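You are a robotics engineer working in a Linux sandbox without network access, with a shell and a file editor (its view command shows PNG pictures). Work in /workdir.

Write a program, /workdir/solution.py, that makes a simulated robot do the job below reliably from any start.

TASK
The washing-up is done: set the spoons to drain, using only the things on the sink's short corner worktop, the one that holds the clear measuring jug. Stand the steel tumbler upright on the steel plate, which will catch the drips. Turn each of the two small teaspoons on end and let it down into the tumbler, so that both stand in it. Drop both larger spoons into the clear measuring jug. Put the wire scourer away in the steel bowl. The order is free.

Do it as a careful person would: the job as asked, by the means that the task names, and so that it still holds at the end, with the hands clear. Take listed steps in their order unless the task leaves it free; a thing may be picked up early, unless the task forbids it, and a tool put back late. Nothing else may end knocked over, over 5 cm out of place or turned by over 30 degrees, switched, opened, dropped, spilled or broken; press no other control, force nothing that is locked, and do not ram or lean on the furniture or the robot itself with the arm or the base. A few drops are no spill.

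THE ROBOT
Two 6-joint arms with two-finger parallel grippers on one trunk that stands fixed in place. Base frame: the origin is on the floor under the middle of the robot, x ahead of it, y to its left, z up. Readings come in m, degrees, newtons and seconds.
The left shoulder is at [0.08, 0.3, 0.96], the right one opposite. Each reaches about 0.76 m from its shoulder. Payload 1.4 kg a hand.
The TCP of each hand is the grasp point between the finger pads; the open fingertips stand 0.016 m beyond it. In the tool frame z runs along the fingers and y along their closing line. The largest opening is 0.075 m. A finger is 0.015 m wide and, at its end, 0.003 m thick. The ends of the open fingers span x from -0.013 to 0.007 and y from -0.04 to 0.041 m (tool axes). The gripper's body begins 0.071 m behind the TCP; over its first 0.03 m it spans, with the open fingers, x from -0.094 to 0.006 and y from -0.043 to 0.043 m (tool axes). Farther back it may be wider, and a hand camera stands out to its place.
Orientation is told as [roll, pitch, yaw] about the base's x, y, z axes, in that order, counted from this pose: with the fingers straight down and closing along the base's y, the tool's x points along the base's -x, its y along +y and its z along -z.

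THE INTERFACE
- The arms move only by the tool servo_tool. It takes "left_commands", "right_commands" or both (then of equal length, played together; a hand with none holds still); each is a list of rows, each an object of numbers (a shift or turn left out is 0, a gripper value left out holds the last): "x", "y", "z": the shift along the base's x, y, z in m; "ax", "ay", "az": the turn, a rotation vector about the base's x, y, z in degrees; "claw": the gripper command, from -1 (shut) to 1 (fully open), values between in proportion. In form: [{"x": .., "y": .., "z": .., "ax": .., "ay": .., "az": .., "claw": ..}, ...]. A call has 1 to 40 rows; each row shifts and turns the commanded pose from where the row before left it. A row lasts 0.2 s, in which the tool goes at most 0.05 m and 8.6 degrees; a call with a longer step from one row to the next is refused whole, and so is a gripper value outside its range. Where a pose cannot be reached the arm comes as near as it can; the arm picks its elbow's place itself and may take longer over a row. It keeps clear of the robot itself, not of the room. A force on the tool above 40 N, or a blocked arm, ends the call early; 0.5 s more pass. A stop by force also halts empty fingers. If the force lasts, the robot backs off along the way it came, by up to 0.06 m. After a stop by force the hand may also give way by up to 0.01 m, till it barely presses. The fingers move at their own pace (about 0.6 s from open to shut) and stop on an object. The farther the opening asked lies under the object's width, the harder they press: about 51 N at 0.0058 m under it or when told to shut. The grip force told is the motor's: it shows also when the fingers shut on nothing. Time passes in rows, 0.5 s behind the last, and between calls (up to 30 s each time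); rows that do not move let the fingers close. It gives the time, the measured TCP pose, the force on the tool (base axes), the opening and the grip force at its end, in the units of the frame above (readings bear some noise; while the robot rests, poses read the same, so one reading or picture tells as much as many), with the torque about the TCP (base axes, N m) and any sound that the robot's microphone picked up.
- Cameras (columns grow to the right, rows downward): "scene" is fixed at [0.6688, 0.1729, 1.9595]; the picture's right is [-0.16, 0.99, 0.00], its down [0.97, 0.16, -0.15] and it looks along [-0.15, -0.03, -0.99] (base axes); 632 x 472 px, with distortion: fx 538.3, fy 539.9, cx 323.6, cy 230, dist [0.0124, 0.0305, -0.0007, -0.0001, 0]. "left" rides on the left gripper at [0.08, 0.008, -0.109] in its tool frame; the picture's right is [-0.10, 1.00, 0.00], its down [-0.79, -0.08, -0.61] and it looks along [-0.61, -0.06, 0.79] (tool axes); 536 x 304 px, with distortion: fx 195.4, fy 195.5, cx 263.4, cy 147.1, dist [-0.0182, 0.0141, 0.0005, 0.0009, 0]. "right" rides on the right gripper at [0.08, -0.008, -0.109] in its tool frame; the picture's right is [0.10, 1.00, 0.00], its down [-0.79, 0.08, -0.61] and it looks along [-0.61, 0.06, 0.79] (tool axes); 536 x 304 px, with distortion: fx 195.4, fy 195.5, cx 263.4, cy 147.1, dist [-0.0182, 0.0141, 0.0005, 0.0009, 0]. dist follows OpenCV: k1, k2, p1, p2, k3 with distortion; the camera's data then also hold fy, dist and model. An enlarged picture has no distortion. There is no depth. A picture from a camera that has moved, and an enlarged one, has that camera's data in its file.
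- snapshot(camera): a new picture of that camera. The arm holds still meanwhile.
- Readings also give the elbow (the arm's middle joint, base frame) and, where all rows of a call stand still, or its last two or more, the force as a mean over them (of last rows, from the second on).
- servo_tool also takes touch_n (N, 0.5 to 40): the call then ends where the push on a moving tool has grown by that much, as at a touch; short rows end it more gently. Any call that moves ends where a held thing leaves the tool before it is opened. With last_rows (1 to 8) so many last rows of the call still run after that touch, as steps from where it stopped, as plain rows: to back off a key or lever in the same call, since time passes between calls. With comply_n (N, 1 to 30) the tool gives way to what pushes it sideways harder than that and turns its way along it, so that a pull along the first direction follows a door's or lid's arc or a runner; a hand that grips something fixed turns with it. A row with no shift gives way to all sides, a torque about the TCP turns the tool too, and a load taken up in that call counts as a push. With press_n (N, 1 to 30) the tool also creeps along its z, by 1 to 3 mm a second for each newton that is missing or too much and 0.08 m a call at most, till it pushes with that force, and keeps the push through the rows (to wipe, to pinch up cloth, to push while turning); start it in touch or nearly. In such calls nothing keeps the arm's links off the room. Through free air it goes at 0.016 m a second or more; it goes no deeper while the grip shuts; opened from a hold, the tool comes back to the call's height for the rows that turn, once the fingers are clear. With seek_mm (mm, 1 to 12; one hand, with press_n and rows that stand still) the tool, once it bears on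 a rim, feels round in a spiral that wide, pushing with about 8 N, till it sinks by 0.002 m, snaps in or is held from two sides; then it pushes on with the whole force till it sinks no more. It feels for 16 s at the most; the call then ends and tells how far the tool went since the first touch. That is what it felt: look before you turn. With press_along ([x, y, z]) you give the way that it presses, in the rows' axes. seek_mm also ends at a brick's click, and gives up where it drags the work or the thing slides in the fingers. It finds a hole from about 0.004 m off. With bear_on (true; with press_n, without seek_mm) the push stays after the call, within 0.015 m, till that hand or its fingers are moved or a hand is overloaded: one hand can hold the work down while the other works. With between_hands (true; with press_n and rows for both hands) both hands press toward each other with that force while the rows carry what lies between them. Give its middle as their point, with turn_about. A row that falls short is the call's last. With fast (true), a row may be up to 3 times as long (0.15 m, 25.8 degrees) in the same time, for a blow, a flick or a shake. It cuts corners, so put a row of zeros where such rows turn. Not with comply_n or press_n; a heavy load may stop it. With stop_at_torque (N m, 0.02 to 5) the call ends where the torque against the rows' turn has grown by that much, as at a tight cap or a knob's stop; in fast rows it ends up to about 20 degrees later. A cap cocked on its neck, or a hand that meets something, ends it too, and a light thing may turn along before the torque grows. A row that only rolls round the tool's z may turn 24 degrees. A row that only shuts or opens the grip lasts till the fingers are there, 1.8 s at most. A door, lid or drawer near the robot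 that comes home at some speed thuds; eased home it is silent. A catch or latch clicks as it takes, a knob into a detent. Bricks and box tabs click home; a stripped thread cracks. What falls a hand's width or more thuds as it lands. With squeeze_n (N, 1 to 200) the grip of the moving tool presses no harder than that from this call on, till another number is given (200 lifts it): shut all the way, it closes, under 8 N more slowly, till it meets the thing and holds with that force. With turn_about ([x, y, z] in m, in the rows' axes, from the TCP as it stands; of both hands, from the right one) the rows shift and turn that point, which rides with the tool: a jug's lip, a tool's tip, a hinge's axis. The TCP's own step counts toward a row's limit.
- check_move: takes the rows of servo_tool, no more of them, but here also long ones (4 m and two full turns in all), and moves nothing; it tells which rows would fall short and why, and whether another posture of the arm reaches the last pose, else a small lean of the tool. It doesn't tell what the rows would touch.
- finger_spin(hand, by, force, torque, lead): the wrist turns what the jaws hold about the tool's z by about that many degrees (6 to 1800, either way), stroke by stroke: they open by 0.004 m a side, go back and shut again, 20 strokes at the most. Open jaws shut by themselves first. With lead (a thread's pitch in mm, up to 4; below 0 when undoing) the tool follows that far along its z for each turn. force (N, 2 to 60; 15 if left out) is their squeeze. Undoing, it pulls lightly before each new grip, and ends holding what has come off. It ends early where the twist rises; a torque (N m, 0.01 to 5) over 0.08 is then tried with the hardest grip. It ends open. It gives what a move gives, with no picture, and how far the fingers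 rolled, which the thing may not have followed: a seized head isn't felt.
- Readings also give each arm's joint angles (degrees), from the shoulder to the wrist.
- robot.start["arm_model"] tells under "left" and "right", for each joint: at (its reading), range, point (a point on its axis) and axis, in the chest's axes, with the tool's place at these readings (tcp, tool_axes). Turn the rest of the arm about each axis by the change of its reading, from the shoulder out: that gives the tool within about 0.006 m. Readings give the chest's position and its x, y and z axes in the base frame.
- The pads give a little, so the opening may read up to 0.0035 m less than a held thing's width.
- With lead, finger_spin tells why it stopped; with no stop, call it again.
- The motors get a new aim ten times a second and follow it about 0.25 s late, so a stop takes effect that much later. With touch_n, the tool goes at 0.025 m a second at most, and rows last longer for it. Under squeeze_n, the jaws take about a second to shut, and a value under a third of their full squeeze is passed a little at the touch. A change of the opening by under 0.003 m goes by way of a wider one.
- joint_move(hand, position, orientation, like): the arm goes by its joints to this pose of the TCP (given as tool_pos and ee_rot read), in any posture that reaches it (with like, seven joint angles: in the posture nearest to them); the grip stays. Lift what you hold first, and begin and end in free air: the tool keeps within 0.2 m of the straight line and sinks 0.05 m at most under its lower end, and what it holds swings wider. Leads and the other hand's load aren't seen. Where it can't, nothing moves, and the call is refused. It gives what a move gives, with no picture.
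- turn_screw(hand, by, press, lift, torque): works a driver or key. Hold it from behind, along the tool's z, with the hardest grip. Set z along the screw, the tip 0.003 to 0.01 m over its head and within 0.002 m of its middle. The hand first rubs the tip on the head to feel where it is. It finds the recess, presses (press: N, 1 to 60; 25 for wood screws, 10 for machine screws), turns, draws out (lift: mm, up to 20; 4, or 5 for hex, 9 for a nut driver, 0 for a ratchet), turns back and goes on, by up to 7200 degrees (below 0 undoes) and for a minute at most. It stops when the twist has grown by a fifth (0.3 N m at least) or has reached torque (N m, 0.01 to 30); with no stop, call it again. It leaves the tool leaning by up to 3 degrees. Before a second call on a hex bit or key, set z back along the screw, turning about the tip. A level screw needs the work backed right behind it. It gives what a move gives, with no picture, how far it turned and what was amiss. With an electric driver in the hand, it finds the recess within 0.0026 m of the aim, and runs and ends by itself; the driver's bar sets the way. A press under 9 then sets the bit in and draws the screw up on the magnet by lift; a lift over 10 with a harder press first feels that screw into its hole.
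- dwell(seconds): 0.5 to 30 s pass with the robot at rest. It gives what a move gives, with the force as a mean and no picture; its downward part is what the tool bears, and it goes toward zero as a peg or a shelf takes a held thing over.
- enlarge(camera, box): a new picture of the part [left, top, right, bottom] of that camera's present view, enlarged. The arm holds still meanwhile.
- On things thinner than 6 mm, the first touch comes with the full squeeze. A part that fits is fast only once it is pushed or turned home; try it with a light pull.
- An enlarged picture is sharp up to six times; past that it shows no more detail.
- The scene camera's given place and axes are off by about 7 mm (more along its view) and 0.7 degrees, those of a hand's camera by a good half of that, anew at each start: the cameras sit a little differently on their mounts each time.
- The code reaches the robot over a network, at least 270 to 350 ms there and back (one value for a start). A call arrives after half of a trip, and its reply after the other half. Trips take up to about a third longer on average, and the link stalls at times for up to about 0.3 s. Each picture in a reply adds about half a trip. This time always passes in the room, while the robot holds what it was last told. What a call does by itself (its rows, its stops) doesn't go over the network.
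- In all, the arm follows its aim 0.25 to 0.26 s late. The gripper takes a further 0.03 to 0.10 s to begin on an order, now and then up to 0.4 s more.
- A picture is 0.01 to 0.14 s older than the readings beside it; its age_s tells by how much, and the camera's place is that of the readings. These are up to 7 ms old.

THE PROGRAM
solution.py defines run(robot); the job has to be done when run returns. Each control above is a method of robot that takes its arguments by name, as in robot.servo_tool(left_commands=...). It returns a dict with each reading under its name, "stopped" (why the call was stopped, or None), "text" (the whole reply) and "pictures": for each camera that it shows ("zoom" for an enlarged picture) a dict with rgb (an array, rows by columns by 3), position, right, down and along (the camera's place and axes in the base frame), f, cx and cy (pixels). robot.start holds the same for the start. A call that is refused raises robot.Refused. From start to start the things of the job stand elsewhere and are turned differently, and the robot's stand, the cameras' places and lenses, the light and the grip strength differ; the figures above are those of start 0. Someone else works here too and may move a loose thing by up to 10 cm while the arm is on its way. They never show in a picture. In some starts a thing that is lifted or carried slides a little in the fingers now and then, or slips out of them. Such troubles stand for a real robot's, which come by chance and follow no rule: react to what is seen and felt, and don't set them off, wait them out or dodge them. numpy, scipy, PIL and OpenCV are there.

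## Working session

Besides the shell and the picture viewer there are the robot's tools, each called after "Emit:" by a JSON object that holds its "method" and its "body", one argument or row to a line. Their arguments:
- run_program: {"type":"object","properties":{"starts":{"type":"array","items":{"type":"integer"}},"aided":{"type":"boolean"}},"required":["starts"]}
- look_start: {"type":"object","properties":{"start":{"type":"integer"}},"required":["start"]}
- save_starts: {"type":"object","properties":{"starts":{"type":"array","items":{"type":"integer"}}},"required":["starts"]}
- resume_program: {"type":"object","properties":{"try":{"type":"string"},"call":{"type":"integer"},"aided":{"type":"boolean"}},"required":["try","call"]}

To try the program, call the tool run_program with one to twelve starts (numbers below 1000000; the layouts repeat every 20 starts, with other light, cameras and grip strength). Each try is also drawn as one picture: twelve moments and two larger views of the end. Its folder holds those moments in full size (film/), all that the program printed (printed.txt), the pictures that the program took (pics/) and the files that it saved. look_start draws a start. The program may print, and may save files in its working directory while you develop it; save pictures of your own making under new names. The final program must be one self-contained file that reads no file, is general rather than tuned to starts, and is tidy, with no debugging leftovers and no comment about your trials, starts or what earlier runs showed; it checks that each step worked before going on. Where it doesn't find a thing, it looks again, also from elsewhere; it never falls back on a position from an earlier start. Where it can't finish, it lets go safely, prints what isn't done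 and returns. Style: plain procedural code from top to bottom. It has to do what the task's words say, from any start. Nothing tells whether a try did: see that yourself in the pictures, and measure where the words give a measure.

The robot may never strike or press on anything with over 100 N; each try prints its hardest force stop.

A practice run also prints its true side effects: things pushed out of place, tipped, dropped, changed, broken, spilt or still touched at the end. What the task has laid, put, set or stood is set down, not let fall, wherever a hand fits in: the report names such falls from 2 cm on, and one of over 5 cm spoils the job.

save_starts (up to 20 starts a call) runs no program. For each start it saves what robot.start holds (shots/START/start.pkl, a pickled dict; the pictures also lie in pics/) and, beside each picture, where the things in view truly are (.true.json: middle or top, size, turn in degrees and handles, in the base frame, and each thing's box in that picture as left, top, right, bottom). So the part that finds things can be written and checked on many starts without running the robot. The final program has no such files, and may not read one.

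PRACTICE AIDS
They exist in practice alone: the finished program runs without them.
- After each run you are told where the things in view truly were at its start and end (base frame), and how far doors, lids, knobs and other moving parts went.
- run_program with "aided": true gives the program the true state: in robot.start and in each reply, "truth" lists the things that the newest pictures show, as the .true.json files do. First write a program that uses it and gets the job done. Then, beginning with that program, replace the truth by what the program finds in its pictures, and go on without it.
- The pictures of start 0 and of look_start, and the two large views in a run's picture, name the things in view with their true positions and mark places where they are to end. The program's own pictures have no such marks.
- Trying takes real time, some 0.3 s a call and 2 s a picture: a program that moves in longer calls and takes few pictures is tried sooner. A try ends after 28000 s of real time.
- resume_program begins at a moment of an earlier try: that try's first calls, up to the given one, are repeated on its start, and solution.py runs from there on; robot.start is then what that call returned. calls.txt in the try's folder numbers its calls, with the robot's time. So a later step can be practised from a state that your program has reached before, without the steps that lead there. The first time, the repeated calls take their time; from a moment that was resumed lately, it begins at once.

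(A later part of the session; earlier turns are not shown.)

```bash
cd /workdir && cat src/60_job.py src/40_sight.py
```

```text
# ---------------------------------------------------------------- getting to know the worktop

WORKTOP = vector(np.arange(0.22, 0.92, 0.02)[:, None], np.arange(-0.18, 0.66, 0.02), TOP)
TARGETS = {"scourer": "bowl", "tumbler": "plate", "spoon": "jug", "teaspoon": "tumbler"}
# Poses as heading, distance from the shoulder, height, pitch and roll.
PARKING = {"left": (-68, 0.22, 1.03, 75), "right": (-30, 0.22, 1.03, 75)}
FACING_WALL = {"left": [(-10, 0.5, 1.14, 0), (0, 0.5, 1.16, -5)], "right": [(35, 0.5, 1.14, 0), (25, 0.5, 1.16, -5)]}
OVERLOOKS = {"left": [(-25, 0.58, 1.06, 45, 90), (-10, 0.61, 1.07, 30, -90), (-10, 0.45, 1.01, 60, -40),
                      (-30, 0.42, 1.01, 75, 90), (-20, 0.36, 1.0, 45, 0), (-5, 0.36, 1.0, 78, 0)],
             "right": [(25, 0.59, 1.06, 40, 90), (30, 0.52, 1.02, 55, 0), (35, 0.42, 1.01, 75, -60),
                       (30, 0.44, 1.01, 70, 40)]}


def attempt(action, *arguments):
    """Whether an action went through; if not, the reason is printed."""
    try:
        action(*arguments)
    except RuntimeError as trouble:
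        print(f"{action.__name__}: {trouble}")
        return False
    return True


def parked(arm):
    return solve_joints(arm["side"], around_shoulder(arm, *PARKING[arm["side"]]))


def clear_the_view(arm):
    """Raises the hand from where it starts and draws it back from the worktop."""
    position, R = tool_pose(arm)
    follow(arm, through(arm["aim"], joints_for(arm, (position + 0.08 * UP, R)), parked(arm)), FAST)


def park(arm, scene):
    """Draws the hand back from the worktop, high over things whose places may have changed."""
    for rises in ((10, 18, 30), (18, 30), (0, 5)):
        if attempt(travel, arm, scene, parked(arm), NO_LOAD, rises):
            break


def calibrated(arm):
    return len(arm["sightings"]) >= 3


def at_target(scene, thing):
    return not lies(thing) and any(norm((thing["at"] - target["at"])[:2]) < 0.055
                                   for target in things_of(scene, TARGETS[thing["kind"]]))


def count_spoons(scene, before, kind):
    """A spoon counts as put away when it has just been carried, lies nowhere, and its vessel looks different."""
    lying, count = len(things_of(scene, kind)), scene["put away"][kind]
    for vessel in things_of(scene, TARGETS[kind]):
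        if before["carried"] == kind and lying < len(things_of(before, kind)):
            count += int(change_in(scene["view"], before["view"], vessel) > 60e-6)
            scene["leans"][kind] = find_lean(scene["view"], before["view"], kind, vessel)
        vessel["spoons"] = lying < 2 and kind in scene["leans"]
        if vessel["spoons"]:
            vessel["standing"] = standing_spoon(kind, vessel, scene["leans"][kind], 0.0 if kind == "spoon" else 0.6)
    scene["put away"][kind] = min(count, 2 - lying)


def survey(robot, before, hand_views=()):
    """The scene as it is now. What the scene camera does not show is looked for in the views from a hand."""
    view = look_down(robot, WORKTOP)
    scene = dict(before, view=view, things=[], carried=None, pattern=speckle(view["light"], view["seen"])[0],
                 bounds=before["bounds"] or find_bounds(view))
    for old in things_of(before, *TARGETS.values()):
        vessel = find_vessel(view, scene["bounds"], old["kind"], old["at"][2], old["at"], 0.015)
        if vessel["score"] > 0.8 * LEAST_SCORES[old["kind"]]:
            scene["things"].append(vessel)
    find_things(view, scene, before["things"])
    for hand_view in hand_views:
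        if lacking(scene):
            find_things(hand_view, scene, before["things"])
    for tumbler in things_of(scene, "tumbler"):
        tumbler["at"][2] = TOP + SHAPES["plate"][3] * at_target(scene, tumbler)
    for kind in LENGTHS:
        count_spoons(scene, before, kind)
    return scene


def look_around(arm, scene):
    """Looks with the hand's camera from many poses, which calibrates the arm, and then surveys the scene anew."""
    for place in [] if arm["sightings"] else FACING_WALL[arm["side"]]:
        if attempt(travel, arm, scene, joints_for(arm, around_shoulder(arm, *place))) and measure_mount(arm):
            break
    views = []
    for place in OVERLOOKS[arm["side"]]:
        goal = joints_for(arm, around_shoulder(arm, *place))
        if clearance(arm, scene, goal, hand_shape(arm, WIDEST)) > 0.025 and attempt(travel, arm, scene, goal):
            view = look_from_hand(arm, scene["pattern"])
            if arm["sightings"]:
                views.append(view)
    park(arm, scene)
    return survey(arm["robot"], scene, views[::-1])


# ---------------------------------------------------------------- taking and putting

# The stops on the way to a grasp: the distance left, the step, the tolerance along the tool's axes, and the
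# most corrections. There are few at the last stop, where the fingertips may touch the worktop.
APPROACH = ((0.05, STEADY, 0.004, 4), (0.035, SLOW, (0.004, 0.001, 0.01), 4), (0.012, SLOW, (0.004, 0.0015, 0.01), 4),
            (0, SLOW, (0.004, 0.003, 0.0012), 2))
LEAST_PRESENCE = {"plate": 0.3, "bowl": 0.3, "jug": 0.3, "scourer": 0.12, "tumbler": 0.2, "spoon": 0.18, "teaspoon": 0.18}


def check_place(arm, scene, thing, view=None, margin=0.0):
    """Raises RuntimeError if a thing no longer shows where it was.

    If it was missed there before and then found again, it is only hard to see past the hand.
    """
    if thing["kind"] in TARGETS.values() and not lies(thing):
        view = look_down(arm["robot"], thing["at"])
    shows = presence(view or look_from_hand(arm), thing) > LEAST_PRESENCE[thing["kind"]] + margin
    if not shows and not any(same_place(thing, other) for other in scene["missed"]):
        scene["missed"].append(thing)
        raise RuntimeError(f"the {thing['kind']} no longer shows where it was")


def check_not_moved(arm, scene, vessel):
    """Raises RuntimeError if a vessel, which the hand may well hide, shows clearly at another place."""
    view = unexplained(look_down(arm["robot"], vessel["at"]), apart_from(scene, vessel), "plate")
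    found = find_vessel(view, scene["bounds"], vessel["kind"], vessel["at"][2], vessel["at"], 0.12)
    if (found["score"] > LEAST_SCORES[vessel["kind"]] and norm(found["at"] - vessel["at"]) > 0.015
            and presence(view, vessel) < 0.4):
        raise RuntimeError(f"the {vessel['kind']} has been moved")


def loaded(hold):
    return "lifted" in hold and 0.002 < hold["arm"]["opening"] < hold["opening"] - 0.003


def come_near(hold, scene):
    """Brings the hand before the thing. The tumbler tips easily, so the hand comes down to it while watching it."""
    arm, thing, (position, R) = hold["arm"], hold["thing"], hold["above"]
    stops = [(position + rise * UP, R) for rise in (0.085, 0.055, 0.03) if thing["kind"] == "tumbler" and not lies(thing)]
    stops = [pose for pose in stops if spare_range(joints_for(arm, pose)) > 0] + [hold["above"]]
    travel(arm, scene, joints_for(arm, stops[0]))
    for pose in stops[1:]:
        check_place(arm, scene, thing, margin=0.2)
        slide_to(arm, pose, 1.5 * SLOW)


def take(hold, scene):
    """Approaches the thing while watching it, grips it and lifts it."""
    arm, thing = hold["arm"], hold["thing"]
    thing["spoons"] = False  # the usual berth round spoons in a vessel can't be kept when the vessel is gripped
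    come_near(hold, scene)
    set_opening(arm, hold["opening"])
    view = look_from_hand(arm, scene["pattern"])
    position, R = hold["grasp"]
    for short, step, tolerance, tries in APPROACH:
        check_place(arm, scene, thing, view)
        pose, view = (position - short * R[:, 2], R), None
        slide_to(arm, pose, step)
        settle(arm, pose, tolerance, tries)
        if norm(tool_pose(arm)[0] - pose[0]) > 0.012:
            raise RuntimeError("something is in the fingers' way")
    set_opening(arm, 0)
    if abs(arm["opening"] - hold["width"]) > 0.002 + 0.15 * hold["width"]:
        raise RuntimeError(f"the fingers did not close on the {thing['kind']} as meant")
    position, R = hold["gripped"] = tool_pose(arm)
    hold["load"], scene["carried"] = load_in_hand(thing, hold["gripped"]), thing["kind"]
    hold["lifted"] = (position + 0.035 * UP - 0.012 * level(reach_heading(arm, position)), R)
    slide_to(arm, hold["lifted"], SLOW)


def put(hold, scene):
    """Carries the load to its target, or to a free place, lowers it and lets go."""
    arm, thing, target = hold["arm"], hold["thing"], hold["target"]
    (entry, end), cost = plan_release(hold, scene, target) if target else plan_laying(hold, scene)
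    if cost == np.inf:
        raise RuntimeError("the load can't be put down as it is held")
    travel(arm, scene, joints_for(arm, entry), hold["load"])
    hold["entry"] = entry
    settle(arm, entry, 0.003)
    if target:
        check_place(arm, scene, target)
    lower(arm, end)
    if target:
        check_not_moved(arm, scene, target)
    position, R = tool_pose(arm)
    points = position + hold["load"] @ R.T
    if points[:, 2].min() > TOP + (0.08 if thing["kind"] == "spoon" else 0.05):
        raise RuntimeError("the load does not go down")
    if not loaded(hold):
        raise RuntimeError("the load has left the fingers")
    if target and thing["kind"] in LENGTHS:
        target["spoons"] = True
    elif target:
        thing["at"] = np.r_[points[0, :2], TOP + SHAPES[target["kind"]][3]]
    set_opening(arm, letting_go(hold))


def put_back(hold, scene):
    """Lowers the load to where it was taken."""
    arm = hold["arm"]
    if "entry" in hold:
        slide_to(arm, hold.pop("entry"), SLOW)
    if norm(tool_pose(arm)[0] - hold["lifted"][0]) > 0.045:
        travel(arm, scene, joints_for(arm, hold["lifted"]), hold["load"], (18, 30))
    lower(arm, (hold["gripped"][0] + 0.001 * UP, hold["gripped"][1]))


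def withdraw(hold):
    """Opens the fingers and draws them back along themselves, and upward."""
    arm = hold["arm"]
    if arm["opening"] < hold["opening"] - 0.003:
        set_opening(arm, hold["opening"])
    position, R = tool_pose(arm)
    behind, rise = combinations((0.06, 0.04, 0.02, 0), (0.01, 0.03, 0.06))
    ends = position - behind[:, None] * R[:, 2] + rise[:, None] * UP
    costs = 50 * np.abs(behind - 0.06) + (10 if "lifted" in hold else -10) * rise
    costs += 9 * (spare_range(joints_for(arm, (ends, R[None]))) < -3 * DEG)
    slide_to(arm, (ends[np.argmin(costs)], R), 1.5 * SLOW)
    set_opening(arm, WIDEST)


def carry_out(hold, scene):
    """Moves one thing. After any trouble it is put back, if it is still held, and the hand comes free."""
    rest = apart_from(scene, hold["thing"])
    if not (attempt(take, hold, scene) and attempt(put, hold, rest)):
        scene["failed"].append(hold)
        for _ in range(3):
            if not loaded(hold) or attempt(put_back, hold, rest):
                break
    for _ in range(3):
        if attempt(withdraw, hold):
            break


# ---------------------------------------------------------------- the job

# The tumbler is carried empty, and spoons that stand in the jug may bar the way to the bowl.
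WAITS_FOR = {"teaspoon": "tumbler", "spoon": "scourer"}


def pending(scene):
    return [thing for kind in TARGETS for thing in things_of(scene, kind) if not at_target(scene, thing)]


def next_hold(arms, scene):
    """The first thing that is easy to take, or else the easiest."""
    things, best, least = pending(scene), None, np.inf
    for thing in things:
        waits = any(other["kind"] == WAITS_FOR.get(thing["kind"]) for other in things)
        for target in things_of(scene, TARGETS[thing["kind"]]):
            if lies(target) or 20 * waits >= least:
                continue
            hold = plan_step(arms if thing["kind"] == "scourer" else arms[:1], scene, thing, target)
            if hold and hold["total"] < 4 and not waits:
                return hold
            if hold and hold["total"] + 20 * waits < least:
                best, least = hold, hold["total"] + 20 * waits
    return best


def run(robot):
    arms = [make_arm(robot, side) for side in ("left", "right")]
    for arm in arms:
        attempt(clear_the_view, arm)
    scene = survey(robot, {"bounds": None, "things": [], "put away": dict.fromkeys(LENGTHS, 0), "leans": {},
                           "carried": None, "failed": [], "missed": []})
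    for _ in range(30):
        if lacking(scene) or not calibrated(arms[0]):
            scene = look_around(arms[0], scene)
        hold = next_hold(arms, scene)
        if not hold:
            break
        if calibrated(hold["arm"]):
            carry_out(hold, scene)
            park(hold["arm"], scene)
            scene = survey(robot, scene)
        else:
            scene = look_around(hold["arm"], scene)
    for thing in pending(scene):
        print(f"Not done: the {thing['kind']} has not been brought to the {TARGETS[thing['kind']]}.")
    for kind in lacking(scene):
        print(f"Not done: a {kind} could not be found.")
    if not pending(scene) and not lacking(scene):
        print("The job is done.")
# ---------------------------------------------------------------- looking

def look_down(robot, points):
    """A sharp top view of the area round these points, from enlarged pictures of the scene camera."""
    overview = robot.snapshot(camera="scene")["pictures"]["scene"]
    size, box = np.array(overview["rgb"].shape[1::-1]), np.array([240, 180])
    where = np.clip(project(overview, points.reshape(-1, 3)), 0, size)
    low, high = where.min(0), where.max(0)
    counts = np.maximum(np.ceil((high - low - 10) / (box - 10)), 1).astype(int)
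    corners = [np.linspace(low[k], high[k] - box[k], counts[k]) if counts[k] > 1 else [(low[k] + high[k] - box[k]) / 2]
               for k in (0, 1)]
    tiles = []
    for corner in np.clip(combinations(*corners).T, 0, size - box).astype(int):
        if np.all((where >= corner) & (where <= corner + box), 1).mean() > 0.01:
            tiles.append(robot.enlarge(camera="scene", box=np.r_[corner, corner + box].tolist())["pictures"]["zoom"])
    return join_views(overview, tiles)


def speckle(light, seen):
    """The worktop's fine pattern at an even strength, and where it shows."""
    seen = shrink(seen & (np.abs(blur(light, 1.5) - blur(light, 5)) < 0.2) & (light < np.log(160)), 3)
    pattern = (blur(light, 1) - blur_where(light, seen, 4)) * seen
    return np.clip(pattern / np.sqrt(blur_where(pattern ** 2, seen, 8) + 1e-5), -2.5, 2.5), seen


def past_fingers(arm, picture):
    """The part of a hand camera's picture that the gripper does not hide."""
    usable = np.ones(picture["rgb"].shape[:2], np.uint8)
    camera = posed(picture, *arm["mount"])
    half = arm["opening"] / 2
    parts = [combinations((-0.1, 0.012), (-0.06, 0.06), (-0.075, -0.06)).T]
    for side in (-1, 1):
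        parts.append(np.array([[0.011, half - 0.003, 0.02], [0.011, half + 0.007, 0.02], [-0.06, half - 0.003, -0.015],
                               [0.011, half + 0.04, -0.055], [-0.1, half + 0.03, -0.05], [0.011, half - 0.003, -0.06],
                               [-0.1, half - 0.003, -0.04]]) * [1, side, 1])
    for part in parts:
        cv2.fillConvexPoly(usable, cv2.convexHull(project(camera, part).astype(np.int32)), 0)
    return usable


def match_patches(pattern, picture, usable, search, half):
    """Points where patches of the worktop seem to be in a picture, and where they are in the pattern."""
    patches, seen = speckle(*rectify(picture, usable))
    rays = GRID - picture["position"]
    sharp = norm(rays) ** 2 / -rays[..., 2] / picture["f"] < 0.0035
    cover = cv2.blur((seen & sharp & (pattern != 0)).astype(np.float32), (2 * half + 1,) * 2)
    wide, pairs = half + search, []
    for i, j in 12 * np.argwhere(cover[wide:-wide - 1:12, wide:-wide - 1:12] > 0.55) + wide:
        fit = cv2.matchTemplate(pattern[i - wide:i + wide + 1, j - wide:j + wide + 1],
                                patches[i - half:i + half + 1, j - half:j + half + 1], cv2.TM_CCORR) / (2 * half + 1) ** 2
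        _, best, _, (b, a) = cv2.minMaxLoc(fit)
        if best > 0.15 and 0 < min(a, b) and max(a, b) < 2 * search:
            before, after = np.array([fit[a - 1, b], fit[a, b - 1]]), np.array([fit[a + 1, b], fit[a, b + 1]])
            shift = np.array([a, b]) - search + 0.5 * (before - after) / (before + after - 2 * best - 1e-9)
            pairs.append([GRID[i, j], GRID[i, j] + np.r_[shift * CELL, 0]])
    return np.swapaxes(np.reshape(pairs, (-1, 2, 3)), 0, 1)


def locate_camera(pattern, picture, usable):
    """The picture with its camera's place corrected by the worktop's speckle, or None."""
    def shifted(x):
        return posed(picture, picture["position"] + x[:3], turn(x[3:]) @ camera_axes(picture))

    def misfit(x):
        return np.r_[(project(shifted(x), true[kept]) - pixels[kept]).ravel(), x * [5, 5, 5, 1.25, 1.25, 1.25]]

    change = np.zeros(6)
    for search, half in ((30, 18), (8, 16), (3, 14)):
        seeming, true = match_patches(pattern, shifted(change), usable, search, half)
        if len(true) < 20:
            return None
        kept, pixels = np.ones(len(true), bool), project(shifted(change), seeming)
        if search > 10:
            kept = cv2.estimateAffine2D(seeming[:, :2] / CELL, true[:, :2] / CELL, ransacReprojThreshold=3)[1].ravel() > 0
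        change = least_squares(misfit, change, loss="cauchy", x_scale=[0.01] * 3 + [0.05] * 3).x
        agreeing = np.sum(norm(project(shifted(change), true) - pixels) < 1.5)
        if agreeing < max(12, 0.3 * len(true)):
            return None
    return shifted(change) if agreeing >= 60 else None


def fit_errors(arm):
    """Fits the arm's errors to the poses in which its camera was located, most closely to the last one."""
    joints, positions, axes = (np.array(part) for part in zip(*arm["sightings"]))
    weights = np.r_[np.ones(len(joints) - 1), 4][:, None]

    def misfit(x):
        position, R = camera_at(dict(arm, errors=x * ERROR_SIZES), joints)
        return np.r_[(weights * np.c_[(position - positions) / 0.001, turn_of(R @ back(axes)) / 0.004]).ravel(), x]

    arm["errors"] = least_squares(misfit, arm["errors"] / ERROR_SIZES, loss="soft_l1", f_scale=3).x * ERROR_SIZES


def look_from_hand(arm, pattern=None):
    """A top view from the hand's camera. Given the worktop's pattern, it also refines the arm's errors."""
    picture = arm["robot"].snapshot(camera=arm["side"])["pictures"][arm["side"]]
    usable = past_fingers(arm, picture)
    for sag in [] if pattern is None else [0] if arm["sightings"] else [4, 7, 1, -2, 10]:
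        guess = camera_at(arm, arm["joints"] + sag * DEG * np.eye(6)[3])
        located = locate_camera(pattern, posed(picture, *guess), usable)
        if located:
            arm["sightings"].append((arm["joints"], located["position"], camera_axes(located)))
            fit_errors(arm)
            break
    picture = posed(picture, *camera_at(arm, arm["joints"]))
    return make_view(picture["position"], *rectify(picture, usable))


def measure_mount(arm):
    """Corrects the camera's place on the gripper by the open fingertips, seen against the light wall."""
    side, sides = arm["side"], np.array([-1, 1])
    tips = vector(0.006, sides * (arm["opening"] / 2 + 0.0015), 0.0155)
    middle = project(posed(arm["robot"].start["pictures"][side], *arm["mount"]), tips).mean(0)
    box = np.r_[middle - [88, 50], middle + [88, 50]].astype(int).tolist()
    picture = arm["robot"].enlarge(camera=side, box=box)["pictures"]["zoom"]
    light = blur(picture["rgb"].mean(2), 0.7)
    _, parts = cv2.connectedComponents((light < 0.55 * np.median(light)).astype(np.uint8))
    pixels = []
    for half in np.array_split(np.arange(light.shape[1]), 2):
        rows, columns = np.nonzero(parts == np.argmax(np.r_[0, np.bincount(parts[-1, half])[1:]]))
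        pixels.append([columns[rows <= rows.min() + 2].mean(), rows.min()])
    position, axes = arm["mount"]
    fit = least_squares(lambda x: (project(posed(picture, position + x, axes), tips) - pixels).ravel(), np.zeros(3))
    if norm(fit.x) > 0.02 or np.abs(fit.fun).max() > 3:
        return False
    arm["mount"] = (position + fit.x, axes)
    return True
```

```bash
cd /workdir && ls runs | tail -15; ls runs/025_start169; cat runs/025_start169/printed.txt; grep -n -i "stop" runs/025_start169/calls.txt | head -30; wc -l runs/025_start169/calls.txt
```

```text
024_start11
024_start18
024_start5
024_start7
025_start160
025_start161
025_start162
025_start163
025_start164
025_start165
025_start166
025_start167
025_start168
025_start169
026_start169
calls.txt
film
film.png
pics
printed.txt
solution.py
put: the left arm stopped: stopped in row 26 (left hand): the force on the tool passed its limit at 40 N (the readings are from after the stop); the commanded pose is now the measured one
put_back: the left arm stopped: stopped in row 4 (left hand): the force on the tool passed its limit at 40 N (the readings are from after the stop); the commanded pose is now the measured one
put: the load does not go down
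take: the scourer no longer shows where it was
put: the load does not go down
put: the left arm stopped: stopped in row 4 (left hand): the force on the tool passed its limit at 40 N (the readings are from after the stop); the commanded pose is now the measured one
put_back: the left arm stopped: stopped in row 6 (left hand): the force on the tool passed its limit at 40 N (the readings are from after the stop); the commanded pose is now the measured one
put: the load does not go down
take: the scourer no longer shows where it was
The job is done.
548 runs/025_start169/calls.txt
```

```bash
cd /workdir && cut -c1-220 runs/025_start169/calls.txt | sed -n '195,330p'
```

```text
195 379.2 s snapshot
196 379.7 s enlarge
197 380.2 s enlarge
198 380.7 s enlarge
199 381.2 s enlarge
200 381.7 s enlarge
201 382.2 s enlarge
202 382.7 s enlarge
203 383.2 s enlarge
204 383.7 s enlarge
205 398.0 s servo_tool
206 399.4 s servo_tool
207 399.7 s snapshot
208 402.9 s servo_tool
209 404.4 s servo_tool
210 404.7 s snapshot
211 406.7 s servo_tool
212 407.7 s servo_tool
213 408.1 s snapshot
214 410.3 s servo_tool
215 411.6 s servo_tool
216 411.9 s snapshot
217 413.8 s servo_tool
218 415.9 s servo_tool
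219 418.7 s servo_tool
220 424.6 s servo_tool
221 427.2 s servo_tool
222 427.6 s snapshot
223 428.1 s enlarge
224 431.2 s servo_tool
225 434.0 s servo_tool
226 436.9 s servo_tool
227 437.2 s snapshot
228 437.7 s enlarge
229 442.0 s servo_tool
230 449.0 s servo_tool
231 450.4 s servo_tool
232 451.9 s servo_tool
233 453.1 s servo_tool
234 454.6 s servo_tool
235 456.2 s servo_tool
236 459.0 s servo_tool
237 460.4 s servo_tool
238 464.1 s servo_tool
239 464.4 s snapshot
240 464.9 s enlarge
241 465.4 s enlarge
242 465.9 s enlarge
243 466.4 s enlarge
244 466.9 s enlarge
245 467.4 s enlarge
246 467.9 s enlarge
247 468.4 s enlarge
248 468.9 s enlarge
249 482.9 s servo_tool
250 484.4 s servo_tool
251 484.7 s snapshot
252 487.7 s servo_tool
253 488.0 s snapshot
254 489.9 s servo_tool
255 490.3 s snapshot
256 494.6 s servo_tool
257 496.0 s servo_tool
258 499.2 s servo_tool
259 499.6 s snapshot
260 500.1 s enlarge
261 500.6 s enlarge
262 501.1 s enlarge
263 501.6 s enlarge
264 502.1 s enlarge
265 502.6 s enlarge
266 503.1 s enlarge
267 503.6 s enlarge
268 504.1 s enlarge
269 518.1 s servo_tool
270 519.5 s servo_tool
271 519.9 s snapshot
272 522.7 s servo_tool
273 523.1 s snapshot
274 524.9 s servo_tool
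275 526.0 s servo_tool
276 526.3 s snapshot
277 528.6 s servo_tool
278 528.9 s snapshot
279 530.7 s servo_tool
280 532.3 s servo_tool
281 535.4 s servo_tool
282 541.1 s servo_tool
283 543.9 s servo_tool
284 544.2 s snapshot
285 544.8 s enlarge
286 548.0 s servo_tool
287 550.8 s servo_tool
288 553.2 s servo_tool
289 556.1 s servo_tool
290 556.4 s snapshot
291 556.9 s enlarge
292 561.5 s servo_tool
293 568.8 s servo_tool
294 570.2 s servo_tool
295 571.6 s servo_tool
296 573.2 s servo_tool
297 574.7 s servo_tool
298 576.3 s servo_tool
299 579.3 s servo_tool
300 580.8 s servo_tool
301 584.6 s servo_tool
302 584.9 s snapshot
303 585.4 s enlarge
304 585.9 s enlarge
305 586.4 s enlarge
306 586.9 s enlarge
307 587.4 s enlarge
308 587.9 s enlarge
309 588.4 s enlarge
310 588.9 s enlarge
311 589.4 s enlarge
312 608.1 s servo_tool
313 609.5 s servo_tool
314 609.8 s snapshot
315 613.3 s servo_tool
316 614.6 s servo_tool
317 614.9 s snapshot
318 617.0 s servo_tool
319 617.3 s snapshot
320 619.5 s servo_tool
321 619.8 s snapshot
322 621.8 s servo_tool
323 624.0 s servo_tool
324 626.8 s servo_tool
325 632.6 s servo_tool
326 634.1 s servo_tool
327 636.0 s servo_tool
328 642.9 s servo_tool
329 644.3 s servo_tool
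330 645.5 s servo_tool
```

```bash
cd /workdir && cat /tmp/j.py; cat dev/build.py; cat dev/wrap.py; cat dev/e6.py; ls runs/025_start169/pics | wc -l;  python3 /tmp/j.py runs/026_start169 218 236
```

```text
import sys,pickle,numpy as np
np.set_printoptions(precision=1,suppress=True,linewidth=200)
L=pickle.load(open(sys.argv[1]+'/log.pkl','rb'))
for a,b in zip(sys.argv[2::2],sys.argv[3::2]):
  for n in range(int(a),int(b)+1):
    name,kw,r=L[n]
    if name in('enlarge','snapshot'): continue
    rows=kw.get('left_commands',[]);s=[sum(x.get(k,0) for x in rows) for k in 'x y z ax ay az'.split()]
    print(n,name[:5],len(rows),'cmd',np.round(np.array(s)*[1e3,1e3,1e3,1,1,1]),'pos',np.round(np.array(r['left_tool_pos'])*1e3),'q',np.delete(r['left_joint angles'],2),'F',r['left_ft_force'],'STOP' if r['stopped'] else '')
  print()
import sys,glob
parts=[open(f).read().strip('\n') for f in sorted(glob.glob('/workdir/src/*.py'))]
for f in sys.argv[1:]: parts.append(open(f'/workdir/dev/{f}.py').read())
open('/workdir/solution.py','w').write('\n\n\n'.join(parts)+'\n')
import pickle,traceback,time as _time
np.set_printoptions(precision=4,suppress=True,linewidth=170)
LOG=[]
OUT=[None]
def say(*a):
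    print(*a,file=OUT[0],flush=True)
class Proxy:
    def __init__(s,robot):
        s.robot=robot;s.start=robot.start;s.Refused=robot.Refused;s.last=robot.start;s.n=0;s.known={};s.busy=None;s.truth=robot.start.get('truth')
    def __getattr__(s,name):
        def call(**kw):
            r=getattr(s.robot,name)(**kw);s.n+=1
            if 'clock' in r: s.last=r
            if r.get('truth'):
                s.truth=r['truth']
                for u in s.truth:
                    k=u['name'].split()[-1]
                    if 'centre' in u and (k in SHAPES or k in LENGTHS):
                        c=np.array(u['centre']);old=s.known.setdefault(k,[])
                        hand=min(norm(np.array(s.last[a+'_tool_pos'])-c) for a in('left','right'))
                        if not any(norm(c-o)<0.012 for o in old):
                            if len(old)>=(2 if k in LENGTHS else 1) and (hand>0.1 or k!=s.busy): say('MOVED',k,mm(c),'tilt',u['tilt'],'from',mm(min(old,key=lambda o:norm(c-o))),'hand',round(hand,3),'n',s.n,'t',s.last['clock'])
                            old.append(c)
            for k in r:
                if ('leant' in k or 'out of reach' in k) and k not in s.known: s.known[k]=1;say('STOP',s.n,k,r[k])
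            if r.get('stopped'): say('STOP',s.n,r['stopped'],'|',r['text'][:300])
            elif name=='servo_tool' and (r.get('sound') or 'thud' in r['text']): say('TEXT',s.n,r.get('sound'),r['text'][-200:])
            LOG.append((name,kw,r))
            return r
        return call
def wrapped(body):
    def go(robot):
        OUT[0]=open('out.txt','w');P=Proxy(robot);LOG.append(('start',{},robot.start))
        try: body(P)
        except Exception: say(traceback.format_exc());print(traceback.format_exc()[-600:])
        pickle.dump(LOG,open('log.pkl','wb'))
    return go
def mm(v): return np.round(np.asarray(v)*1000,1)
def dg(v): return np.round(np.asarray(v)/DEG,2)
def _wrap(name,after=None,before=None):
    f=globals()[name]
    def g(*a,**k):
        if before: before(*a,**k)
        r=f(*a,**k)
        if after: after(r,*a,**k)
        return r
    g.__name__=name;globals()[name]=g
ST={}
def _n(): return f"n{ST['robot'].n} t{ST['robot'].last['clock']}"
def _print(*a): say('PRINT',*a,_n());_builtin_print(*a)
_builtin_print=print
def say(*a): _builtin_print(*a,file=OUT[0],flush=True)
print=_print
def _pres(r,view,thing):
    x=''
    if thing['kind'] in LENGTHS: x=f" seen {spoon_match(view,thing)[1].sum():.0f}"
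    say(f"   presence {thing['kind']} {r:.2f}{x}",_n())
_wrap('presence',_pres)
_wrap('change_in',lambda r,v,e,ves: say(f"   change {ves['kind']} {r*1e6:.0f}"))
def _survey(r,robot,before,views=()):
    say('SURVEY',' '.join(f"{t['kind'][:3]}{np.round(t['at'][:2]*1000).astype(int).tolist()}{t['score']:.2f}"+'d'*bool(t.get('face_down')) for t in r['things']),r['put away'],{k:round(v/DEG) for k,v in r['leans'].items()},_n())
    if 'view' in before: say('   changes',[(t['kind'],round(1e6*_change(r['view'],before['view'],t))) for t in things_of(r,'jug','tumbler')])
_change=lambda v,e,ves: np.sum(norm(v["edges"]-e["edges"])[covered(v,ring(ves["at"]+SHAPES[ves['kind']][2]*UP,SHAPES[ves['kind']][1]))]>0.6)*1e-6
_wrap('survey',_survey)
_wrap('look_around',lambda r,arm,scene: say('LOOKED',arm['side'],len(arm['sightings']),dg(arm['errors'][:7]),len(scene['things']),len(r['things']),_n()))
def _co(h,scene):
    ST['hold']=h
    ST['robot'].busy=h['thing']['kind']
    say('HOLD',h['thing']['kind'],h['arm']['side'],f"cost {h['cost']:.1f}/{h['total']:.1f} beta {h['pitch']/DEG:.0f} end {h['end']} lever {norm(lower_end(h)):.3f} width {h['width']:.4f}",'RELAY'*(h['target'] is None),_n())
_wrap('carry_out',None,_co)
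_wrap('settle',lambda r,arm,pose,*a: say('   settle',mm((tool_pose(arm)[0]-pose[0])@pose[1]),'dz',mm(tool_pose(arm)[0][2]-pose[0][2]),'w',arm['opening'],'F',ST['robot'].last[arm['side']+'_ft_force'],_n()))
_wrap('set_opening',lambda r,arm,o: say('   opening',round(o,4),'->',arm['opening'],_n()))
def _slide(r,arm,pose,step):
    if 'low' in ST: ST['low'].append(f"{(tool_pose(arm)[0][2]-pose[0][2])*1e3:.0f}/{held_up(arm)*1e3:.0f}")
_wrap('slide_to',_slide)
def _inhand(tag):
    h=ST['hold'];k=h['thing']['kind'];tr=ST['robot'].truth;p,R=tool_pose(h['arm']);pts=p+h['load']@R.T
    if not tr or not h['target']: return ''
    c=[u for u in tr if u['name'].split()[-1]==k and 'centre' in u];u=min(c,key=lambda u:norm(np.array(u['centre'])-p))
    tg=[u for u in tr if u['name'].split()[-1]==h['target']['kind'] and 'centre' in u]
    if not tg: return ''
    tg=tg[0];tc=np.array(tg['centre'])-(0.0155*level(tg['yaw']*DEG) if h['target']['kind']=='jug' else 0)
    mid=(pts[0]+pts[len(pts)//2-1]+pts[len(pts)//2]+pts[-1])/4 if k in LENGTHS else pts[1:].mean(0)
    d=np.array(u['centre'])-mid;d[:2]-=(tc-h['target']['at'])[:2]
    return f" {tag} off {np.round(d*1e3)} low {(u['foot_top_z'][0]-pts[:,2].min())*1e3:.0f} tilt {u['tilt']}"+(f"/{np.arcsin(abs(unit(pts[0]-pts[len(pts)//2-1])[2]))/DEG:.0f}" if k in LENGTHS else '')
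def _lower0(arm,end): ST['low']=[];ST['in']=_inhand('entry')
def _lower(r,arm,end):
    p,R=tool_pose(arm);say('LOWER',' '.join(ST.pop('low')),'err',np.round((p-end[0])*1e3),f"gap {((p+ST['hold']['load']@R.T)[:,2].min()-TOP)*1e3:.0f}",ST['in'],_n())
_wrap('lower',_lower,_lower0)
_run=run
def body(robot):
    ST['robot']=robot;_run(robot)
run=wrapped(body)
514
219 servo 3 cmd [  5.  -4. -12.   0.  -0.   0.] pos [427. -49. 860.] q [42.9 34.9 90.8 19.3 89.2  4.8] F [-3.8, 3.4, 1.1] 
220 servo 2 cmd [-1.  0. 10. -1. -0. -0.] pos [428. -50. 863.] q [42.8 34.8 90.5 19.7 89.   4.8] F [0.3, 0.7, -1.0] 
221 servo 3 cmd [0. 0. 0. 0. 0. 0.] pos [428. -50. 864.] q [42.7 34.8 90.1 20.  88.7  5. ] F [-3.4, 2.1, 0.3] 
222 servo 7 cmd [-9.  8. 37.  0.  0. -0.] pos [418. -42. 896.] q [42.8 30.1 89.8 25.5 88.7  4.9] F [2.1, -1.2, -2.5] 
223 servo 26 cmd [280.  46.  47. -14. -23.  18.] pos [699.   4. 959.] q [24.4 65.4 30.  21.1 89.3  3.9] F [-14.2, 6.0, -2.0] 
224 servo 7 cmd [ 1.  0. -6.  0.  0.  0.] pos [700.   3. 952.] q [24.5 66.5 29.4 21.4 89.4  3.9] F [-12.5, 5.1, -1.4] 
227 servo 9 cmd [  1.  -1. -14.  -0.  -0.   0.] pos [699.   4. 917.] q [24.5 67.9 32.6 18.8 89.4  3.9] F [11.1, -6.2, 0.1] 
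228 servo 8 cmd [ 3. -2.  6. -1. -2.  0.] pos [702.   2. 923.] q [24.5 66.4 36.  14.7 89.5  3.8] F [7.7, -3.7, -1.2] 
229 servo 13 cmd [ -0.  -1. -38.   1.   2.  -0.] pos [702.   2. 901.] q [24.6 67.3 39.1 11.2 89.5  3.9] F [1.8, -1.1, -0.6] 
230 servo 8 cmd [ 3. -1. -7. -0. -0. -0.] pos [706.   0. 902.] q [24.5 67.7 38.8  9.8 89.3  3.8] F [-5.6, 2.5, 0.3] 
233 servo 3 cmd [0. 0. 0. 0. 0. 0.] pos [706.   0. 902.] q [24.5 67.8 38.6  9.8 89.3  4. ] F [-3.3, 0.9, 1.6] 
234 servo 9 cmd [-47.  20.  57.  -1.  -1.  -0.] pos [661.  20. 945.] q [24.6 48.7 65.2  2.3 89.4  4. ] F [9.3, -4.4, 0.7] 
235 servo 3 cmd [0. 0. 0. 0. 0. 0.] pos [660.  20. 944.] q [24.6 48.7 65.3  2.4 89.3  4. ] F [9.2, -3.0, -0.3] 
236 servo 23 cmd [-518.   76.   78.   38.   30.  -46.] pos [ 141.   98. 1031.] q [ 68.2 -14.3 104.6  75.1  90.    0. ] F [0.9, 1.3, -0.6] 
```

```bash
cd /workdir && awk '{print $1,$2,$4}' runs/025_start169/calls.txt | awk '{ if ($3=="enlarge") next; printf "%s:%s:%s ", $1,$2,substr($3,1,3)} END {print ""}' | fold -w 200; cat dev/t_plan.py; cat /tmp/plan_b0.txt | head -30
```

```text
1:3.7:ser 2:6.5:ser 3:6.9:sna 13:28.6:ser 15:33.7:ser 16:34.0:sna 17:44.1:ser 18:44.5:sna 19:49.3:ser 20:49.6:sna 21:57.6:ser 22:57.9:sna 23:64.5:ser 24:64.8:sna 25:68.7:ser 26:69.1:sna 27:74.9:ser 28
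:75.2:sna 38:95.8:ser 39:96.1:sna 41:98.9:ser 42:99.2:sna 44:101.8:ser 45:102.2:sna 47:105.0:ser 48:106.4:ser 49:106.7:sna 50:107.8:sna 52:110.1:ser 53:110.5:sna 55:113.1:ser 56:113.4:sna 58:116.3:ser
 59:116.7:sna 61:119.1:ser 62:120.7:ser 63:123.1:ser 64:128.4:ser 65:131.0:ser 66:131.4:sna 68:135.3:ser 69:137.7:ser 70:140.0:ser 71:141.2:ser 72:141.5:sna 74:144.6:ser 75:147.0:ser 76:148.4:ser 77:1
55.3:ser 78:155.7:sna 88:176.7:ser 89:178.3:ser 90:178.6:sna 91:181.7:ser 92:182.1:sna 93:183.9:ser 94:184.2:sna 95:186.2:ser 96:186.6:sna 97:188.4:ser 98:189.5:ser 99:190.5:ser 100:192.2:ser 101:194.
8:ser 102:201.0:ser 103:202.0:ser 104:202.4:sna 106:205.1:ser 107:206.8:ser 108:208.0:ser 109:209.4:ser 110:210.8:ser 111:212.2:ser 112:213.7:ser 113:215.1:ser 114:215.4:sna 116:218.7:ser 117:221.3:se
r 118:223.0:ser 119:230.1:ser 120:230.4:sna 130:256.4:ser 131:258.2:ser 132:258.5:sna 133:261.3:ser 134:261.6:sna 135:263.6:ser 136:264.0:sna 137:266.0:ser 138:266.3:sna 139:268.2:ser 140:269.2:ser 14
1:270.2:ser 142:271.9:ser 143:274.3:ser 144:282.1:ser 145:282.4:sna 147:285.2:ser 148:286.3:ser 149:288.8:ser 150:290.2:ser 151:291.2:ser 152:293.0:ser 153:294.4:ser 154:295.8:ser 155:297.2:ser 156:29
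7.6:sna 158:300.9:ser 159:303.5:ser 160:305.3:ser 161:312.2:ser 162:312.5:sna 172:330.9:ser 173:332.3:ser 174:332.6:sna 175:335.6:ser 176:336.0:sna 177:337.8:ser 178:338.1:sna 179:340.4:ser 180:340.7:
sna 181:342.6:ser 182:345.0:ser 183:347.4:ser 184:354.0:ser 185:355.6:ser 186:363.4:ser 187:364.8:ser 188:366.5:ser 189:367.9:ser 190:369.1:ser 191:370.8:ser 192:373.6:ser 193:375.0:ser 194:378.9:ser 
195:379.2:sna 205:398.0:ser 206:399.4:ser 207:399.7:sna 208:402.9:ser 209:404.4:ser 210:404.7:sna 211:406.7:ser 212:407.7:ser 213:408.1:sna 214:410.3:ser 215:411.6:ser 216:411.9:sna 217:413.8:ser 218:
415.9:ser 219:418.7:ser 220:424.6:ser 221:427.2:ser 222:427.6:sna 224:431.2:ser 225:434.0:ser 226:436.9:ser 227:437.2:sna 229:442.0:ser 230:449.0:ser 231:450.4:ser 232:451.9:ser 233:453.1:ser 234:454.
6:ser 235:456.2:ser 236:459.0:ser 237:460.4:ser 238:464.1:ser 239:464.4:sna 249:482.9:ser 250:484.4:ser 251:484.7:sna 252:487.7:ser 253:488.0:sna 254:489.9:ser 255:490.3:sna 256:494.6:ser 257:496.0:se
r 258:499.2:ser 259:499.6:sna 269:518.1:ser 270:519.5:ser 271:519.9:sna 272:522.7:ser 273:523.1:sna 274:524.9:ser 275:526.0:ser 276:526.3:sna 277:528.6:ser 278:528.9:sna 279:530.7:ser 280:532.3:ser 28
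1:535.4:ser 282:541.1:ser 283:543.9:ser 284:544.2:sna 286:548.0:ser 287:550.8:ser 288:553.2:ser 289:556.1:ser 290:556.4:sna 292:561.5:ser 293:568.8:ser 294:570.2:ser 295:571.6:ser 296:573.2:ser 297:57
4.7:ser 298:576.3:ser 299:579.3:ser 300:580.8:ser 301:584.6:ser 302:584.9:sna 312:608.1:ser 313:609.5:ser 314:609.8:sna 315:613.3:ser 316:614.6:ser 317:614.9:sna 318:617.0:ser 319:617.3:sna 320:619.5:
ser 321:619.8:sna 322:621.8:ser 323:624.0:ser 324:626.8:ser 325:632.6:ser 326:634.1:ser 327:636.0:ser 328:642.9:ser 329:644.3:ser 330:645.5:ser 331:647.0:ser 332:648.4:ser 333:650.0:ser 334:652.8:ser 
335:654.3:ser 336:658.1:ser 337:658.4:sna 347:680.7:ser 348:682.1:ser 349:682.5:sna 350:685.5:ser 351:685.9:sna 352:687.7:ser 353:688.0:sna 354:690.1:ser 355:690.5:sna 356:692.1:ser 357:694.6:ser 358:
697.4:ser 359:703.2:ser 360:705.9:ser 361:708.7:ser 362:709.1:sna 364:713.2:ser 365:715.6:ser 366:718.3:ser 367:718.6:sna 369:723.3:ser 370:730.2:ser 371:731.4:ser 372:732.6:ser 373:734.0:ser 374:735.
5:ser 375:737.1:ser 376:739.9:ser 377:741.3:ser 378:745.0:ser 379:745.3:sna 389:766.5:ser 390:767.9:ser 391:768.2:sna 392:771.1:ser 393:771.4:sna 394:773.5:ser 395:774.5:ser 396:775.6:ser 397:775.9:sn
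a 398:780.1:ser 399:781.5:ser 400:784.8:ser 401:785.1:sna 411:806.0:ser 412:807.4:ser 413:807.8:sna 414:810.4:ser 415:810.7:sna 416:812.6:ser 417:812.9:sna 418:815.0:ser 419:815.3:sna 420:817.1:ser 42
1:818.2:ser 422:819.2:ser 423:821.1:ser 424:823.9:ser 425:829.5:ser 426:832.4:ser 427:832.7:sna 429:836.3:ser 430:838.7:ser 431:841.2:ser 432:842.5:ser 433:843.9:ser 434:844.2:sna 436:847.8:ser 437:85
0.6:ser 438:852.0:ser 439:857.5:ser 440:857.8:sna 450:877.5:ser 451:879.2:ser 452:879.5:sna 453:882.2:ser 454:882.5:sna 455:884.5:ser 456:884.8:sna 457:887.2:ser 458:888.2:ser 459:888.5:sna 460:890.1:
ser 461:891.1:ser 462:892.7:ser 463:895.8:ser 464:904.8:ser 465:906.2:ser 466:909.0:ser 467:911.7:ser 468:914.7:ser 469:917.7:ser 470:918.1:sna 472:922.1:ser 473:924.1:ser 474:926.8:ser 475:928.6:ser 
476:930.6:ser 477:933.3:ser 478:934.5:ser 479:935.6:ser 480:937.8:ser 481:939.4:ser 482:940.7:ser 483:942.1:ser 484:942.4:sna 486:945.5:ser 487:947.9:ser 488:949.4:ser 489:955.8:ser 490:956.2:sna 500:
979.0:ser 501:980.6:ser 502:981.0:sna 503:983.6:ser 504:984.0:sna 505:986.0:ser 506:986.3:sna 507:988.4:ser 508:988.7:sna 509:990.4:ser 510:992.1:ser 511:994.9:ser 512:1003.2:ser 513:1005.2:ser 514:10
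06.6:ser 515:1008.5:ser 516:1010.2:ser 517:1010.5:sna 519:1013.7:ser 520:1015.9:ser 521:1018.1:ser 522:1020.6:ser 523:1022.0:ser 524:1023.4:ser 525:1025.8:ser 526:1027.5:ser 527:1029.1:ser 528:1030.4:
ser 529:1032.0:ser 530:1033.2:ser 531:1034.7:ser 532:1036.1:ser 533:1036.4:sna 535:1039.9:ser 536:1042.4:ser 537:1043.9:ser 538:1051.0:ser 539:1051.3:sna 
import sys,pickle,glob,json,time,types; sys.path.insert(0,'dev')
for f in sorted(glob.glob('src/*.py')): exec(open(f).read())
np.set_printoptions(precision=3,suppress=True,linewidth=160)
def from_truth(tr):
    th=[]
    for u in tr:
        k=u['name'].split()[-1]
        if 'centre' in u and (k in SHAPES or k in LENGTHS):
            p=np.array(u['centre'][:2])-(0.0155*level(u['yaw']*DEG)[:2] if k=='jug' else 0)
            th.append(dict(kind=k,at=np.r_[p,TOP],yaw=u['yaw']*DEG,score=1))
    return th
def load(s):
    d=pickle.load(open(f'shots/{s}/start.pkl','rb'));robot=types.SimpleNamespace(start=d)
    b=find_bounds(join_views(d['pictures']['scene'],[]))
    b['wall']=(round((b['wall'][0]+.6*b['wall'][1]+(0.02 if s==14 else -0.008))/0.05)*0.05,0)
    return robot,dict(bounds=b,failed=[],things=from_truth(json.load(open(f'shots/{s}/pics/000_scene.true.json'))['things']))
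def describe(h,scene):
    if h is None: return 'NONE'
    t=h['thing'];s=f"{t['kind'][:3]} {h['arm']['side'][0]} c{h['cost']:.1f}/{h['total']:.1f} b{h['pitch']/DEG:.0f}"
    if t['kind'] in LENGTHS: s+=f" e{h['end']} l{norm(lower_end(h))*100:.0f} g{np.arcsin(h['grasp'][1][2,1])/DEG:.0f}"
    if h['target'] is None: return s+' RELAY'
    P,c=plan_release(h,apart_from(scene,t),h['target']);tg=h['target'];p,R=zip(*P)
    e=p[-1]+R[-1]@lower_end(h)-tg['at'];hd=reach_heading(h['arm'],tg['at']);s+=f" o{e@level(hd)*1e3:.0f},{e@level(hd+np.pi/2)*1e3:.0f} L{(-np.arcsin(R[-1][2,2])-h['pitch'])/DEG:.0f}"
    fall=(p[-1]+h['load']@R[-1].T)[:,2].min()-tg['at'][2]-SHAPES[tg['kind']][3]
    return s+f" p{-np.arcsin(R[-1][2,2])/DEG:.0f} f{fall*1000:.0f}"
import os;LEAN=float(os.environ.get('LEAN',0))*DEG
if __name__=='__main__':
  for s in map(int,sys.argv[1:]) if len(sys.argv)>1 else range(20):
    robot,scene=load(s);arms=[make_arm(robot,'left'),make_arm(robot,'right')];t0=time.time();o=[]
    for a in arms: a['errors'][3]=2*DEG
    get=lambda k:[t for t in scene['things'] if t['kind']==k]
    for kind,tk in (('scourer','bowl'),('tumbler','plate'),('spoon','jug'),('teaspoon','tumbler')):
        for t in get(kind):
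            tg=get(tk)[0];h=plan_step(arms if kind=='scourer' else arms[:1],scene,t,tg);o.append(describe(h,scene))
            if kind=='tumbler':
                P,c=plan_release(h,apart_from(scene,t),tg);p,R=zip(*P);t['at']=p[-1]+R[-1]@lower_end(h);o[-1]+=f" s{norm(t['at']-tg['at'])*1000:.0f}"
            else:
                scene=apart_from(scene,t);tg['spoons']=kind in LENGTHS
                if tg['spoons']: tg['standing']=standing_spoon(kind,tg,reach_heading(arms[0],tg['at'])+LEAN,0. if kind=='spoon' else 0.6)
    print(s,' | '.join(o),'%.0fs'%(time.time()-t0),flush=True)
0 sco r c1.0/5.5 b60 o23,-0 L-24 p36 f8 | tum l c0.0/0.0 b25 o0,0 L-0 p25 f-2 s2 | spo l c1.8/2.3 b-20 e-1 l16 g-5 o-24,7 L12 p-8 f10 | spo l c0.7/3.3 b-10 e1 l14 g0 o-35,9 L12 p2 f20 | tea l c1.4/2.0 b20 e1 l9 g0 o-6,-0 L12 p32 f6 | tea l c1.3/1.9 b0 e1 l10 g0 o-12,0 L12 p12 f6 20s
1 sco l c0.0/1.5 b60 o9,0 L-4 p56 f5 | tum l c1.0/1.0 b30 o0,0 L-0 p30 f-2 s2 | spo l c0.6/1.0 b-10 e-1 l16 g0 o-25,-0 L6 p-4 f10 | spo l c0.0/3.2 b0 e1 l12 g0 o-36,-0 L12 p12 f32 | tea l c1.1/1.7 b0 e1 l10 g0 o-12,0 L12 p12 f6 | tea l c0.5/0.8 b0 e-1 l12 g0 o-12,0 L12 p12 f6 18s
2 sco l c0.0/1.9 b60 o10,-0 L-8 p52 f5 | tum l c0.0/0.0 b30 o0,0 L-0 p30 f-2 s2 | spo l c0.9/1.4 b-20 e-1 l16 g0 o-25,-0 L6 p-14 f10 | spo l c1.4/3.1 b-20 e-1 l16 g5 o-25,-20 L-0 p-20 f10 | tea l c0.7/0.9 b0 e-1 l12 g0 o-6,0 L12 p12 f6 | tea l c0.6/1.2 b-10 e-1 l12 g0 o-16,-0 L12 p2 f6 13s
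3 sco l c0.0/1.5 b60 o9,-0 L-4 p56 f5 | tum l c1.0/2.4 b25 o-40,-0 L-0 p25 f-2 s40 | spo l c0.4/1.6 b0 e1 l13 g0 o-13,0 L12 p12 f20 | spo l c0.3/3.3 b0 e1 l13 g0 o-36,-0 L6 p6 f20 | tea l c0.7/2.7 b-10 e1 l9 g0 o-12,0 L18 p8 f12 | tea l c0.6/0.9 b-10 e-1 l12 g0 o-12,0 L12 p2 f6 17s
4 sco r c1.0/5.5 b60 o23,-0 L-24 p36 f8 | tum l c1.1/1.4 b25 o-10,-0 L-0 p25 f-2 s10 | spo l c0.7/2.0 b-10 e1 l14 g0 o-13,0 L18 p8 f20 | spo l c0.6/3.7 b-20 e1 l14 g0 o-36,0 L18 p-2 f20 | tea l c1.0/1.3 b10 e-1 l11 g0 o-12,0 L6 p16 f6 | tea l c1.1/1.8 b0 e1 l10 g0 o-12,0 L12 p12 f6 19s
5 sco l c0.0/4.8 b60 o23,-0 L-24 p36 f8 | tum l c0.0/0.0 b25 o0,0 L-0 p25 f-2 s2 | spo l c0.7/2.0 b-10 e1 l14 g0 o-13,0 L18 p8 f20 | spo l c0.6/1.8 b-10 e-1 l16 g0 o-19,26 L6 p-4 f10 | tea l c0.0/6.7 b0 e-1 l6 g0 RELAY | tea l c0.5/0.8 b0 e-1 l12 g0 o-12,0 L12 p12 f6 17s
6 sco r c1.0/6.6 b60 o24,0 L-28 p32 f11 | tum l c3.7/4.0 b25 o-20,-0 L-0 p25 f-2 s20 | spo l c2.4/4.3 b-30 e-1 l16 g-10 o-35,9 L18 p-12 f20 | spo l c0.9/2.1 b-20 e-1 l16 g0 o-19,26 L12 p-8 f10 | tea l c1.7/2.3 b10 e1 l10 g0 o-6,0 L12 p22 f6 | tea l c0.6/0.9 b-10 e-1 l12 g0 o-12,0 L12 p2 f6 17s
7 sco l c0.0/2.8 b60 o21,-0 L-16 p44 f5 | tum l c0.0/0.0 b35 o0,0 L0 p35 f-2 s2 | spo l c0.6/1.0 b-10 e-1 l16 g0 o-13,0 L12 p2 f10 | spo l c0.6/2.0 b-10 e-1 l16 g0 o-19,-26 L-0 p-10 f10 | tea l c0.5/0.8 b0 e-1 l12 g0 o-12,-0 L12 p12 f6 | tea l c0.5/0.8 b0 e-1 l12 g0 o-12,-0 L12 p12 f6 17s
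8 sco r c1.0/9.0 b60 o17,0 L-32 p28 f15 | tum l c0.5/1.8 b25 o-40,-0 L-0 p25 f-2 s40 | spo l c2.4/4.2 b-30 e-1 l16 g-10 o-35,9 L18 p-12 f20 | spo l c0.7/3.3 b-10 e1 l14 g0 o-35,-9 L12 p2 f20 | tea l c0.6/0.9 b-10 e-1 l12 g0 o0,0 L12 p2 f6 | tea l c0.6/0.9 b-10 e-1 l12 g0 o-12,-0 L12 p2 f6 19s
9 sco l c0.0/7.5 b50 o14,0 L-20 p30 f11 | tum l c0.0/0.4 b25 o-20,-0 L-0 p25 f-2 s20 | spo l c2.5/4.8 b-30 e-1 l16 g10 o-29,21 L12 p-18 f10 | spo l c0.9/2.1 b-20 e-1 l16 g0 o-19,26 L6 p-14 f10 | tea l c1.1/1.3 b-10 e-1 l12 g0 o-12,-0 L12 p2 f6 | tea l c0.7/2.7 b-10 e1 l9 g0 o-12,-0 L18 p8 f12 15s
```

```bash
cd /workdir && cat > solution.py <<'EOF'
import numpy as np
def run(robot):
    r=robot.start
    for k in r:
        if k not in ('pictures','text','truth','arm_model') and not k.startswith('right'): print(k,r[k])
    s=robot.snapshot(camera='scene')
    for u in s.get('truth',[]):
        if any(w in u['name'] for w in ('bowl','scour','jug','tumbler')): print({k:u[k] for k in u if k in('name','centre','tilt','foot_top_z')})
    robot.snapshot(camera='left')
EOF
```

```text
(no output)
```

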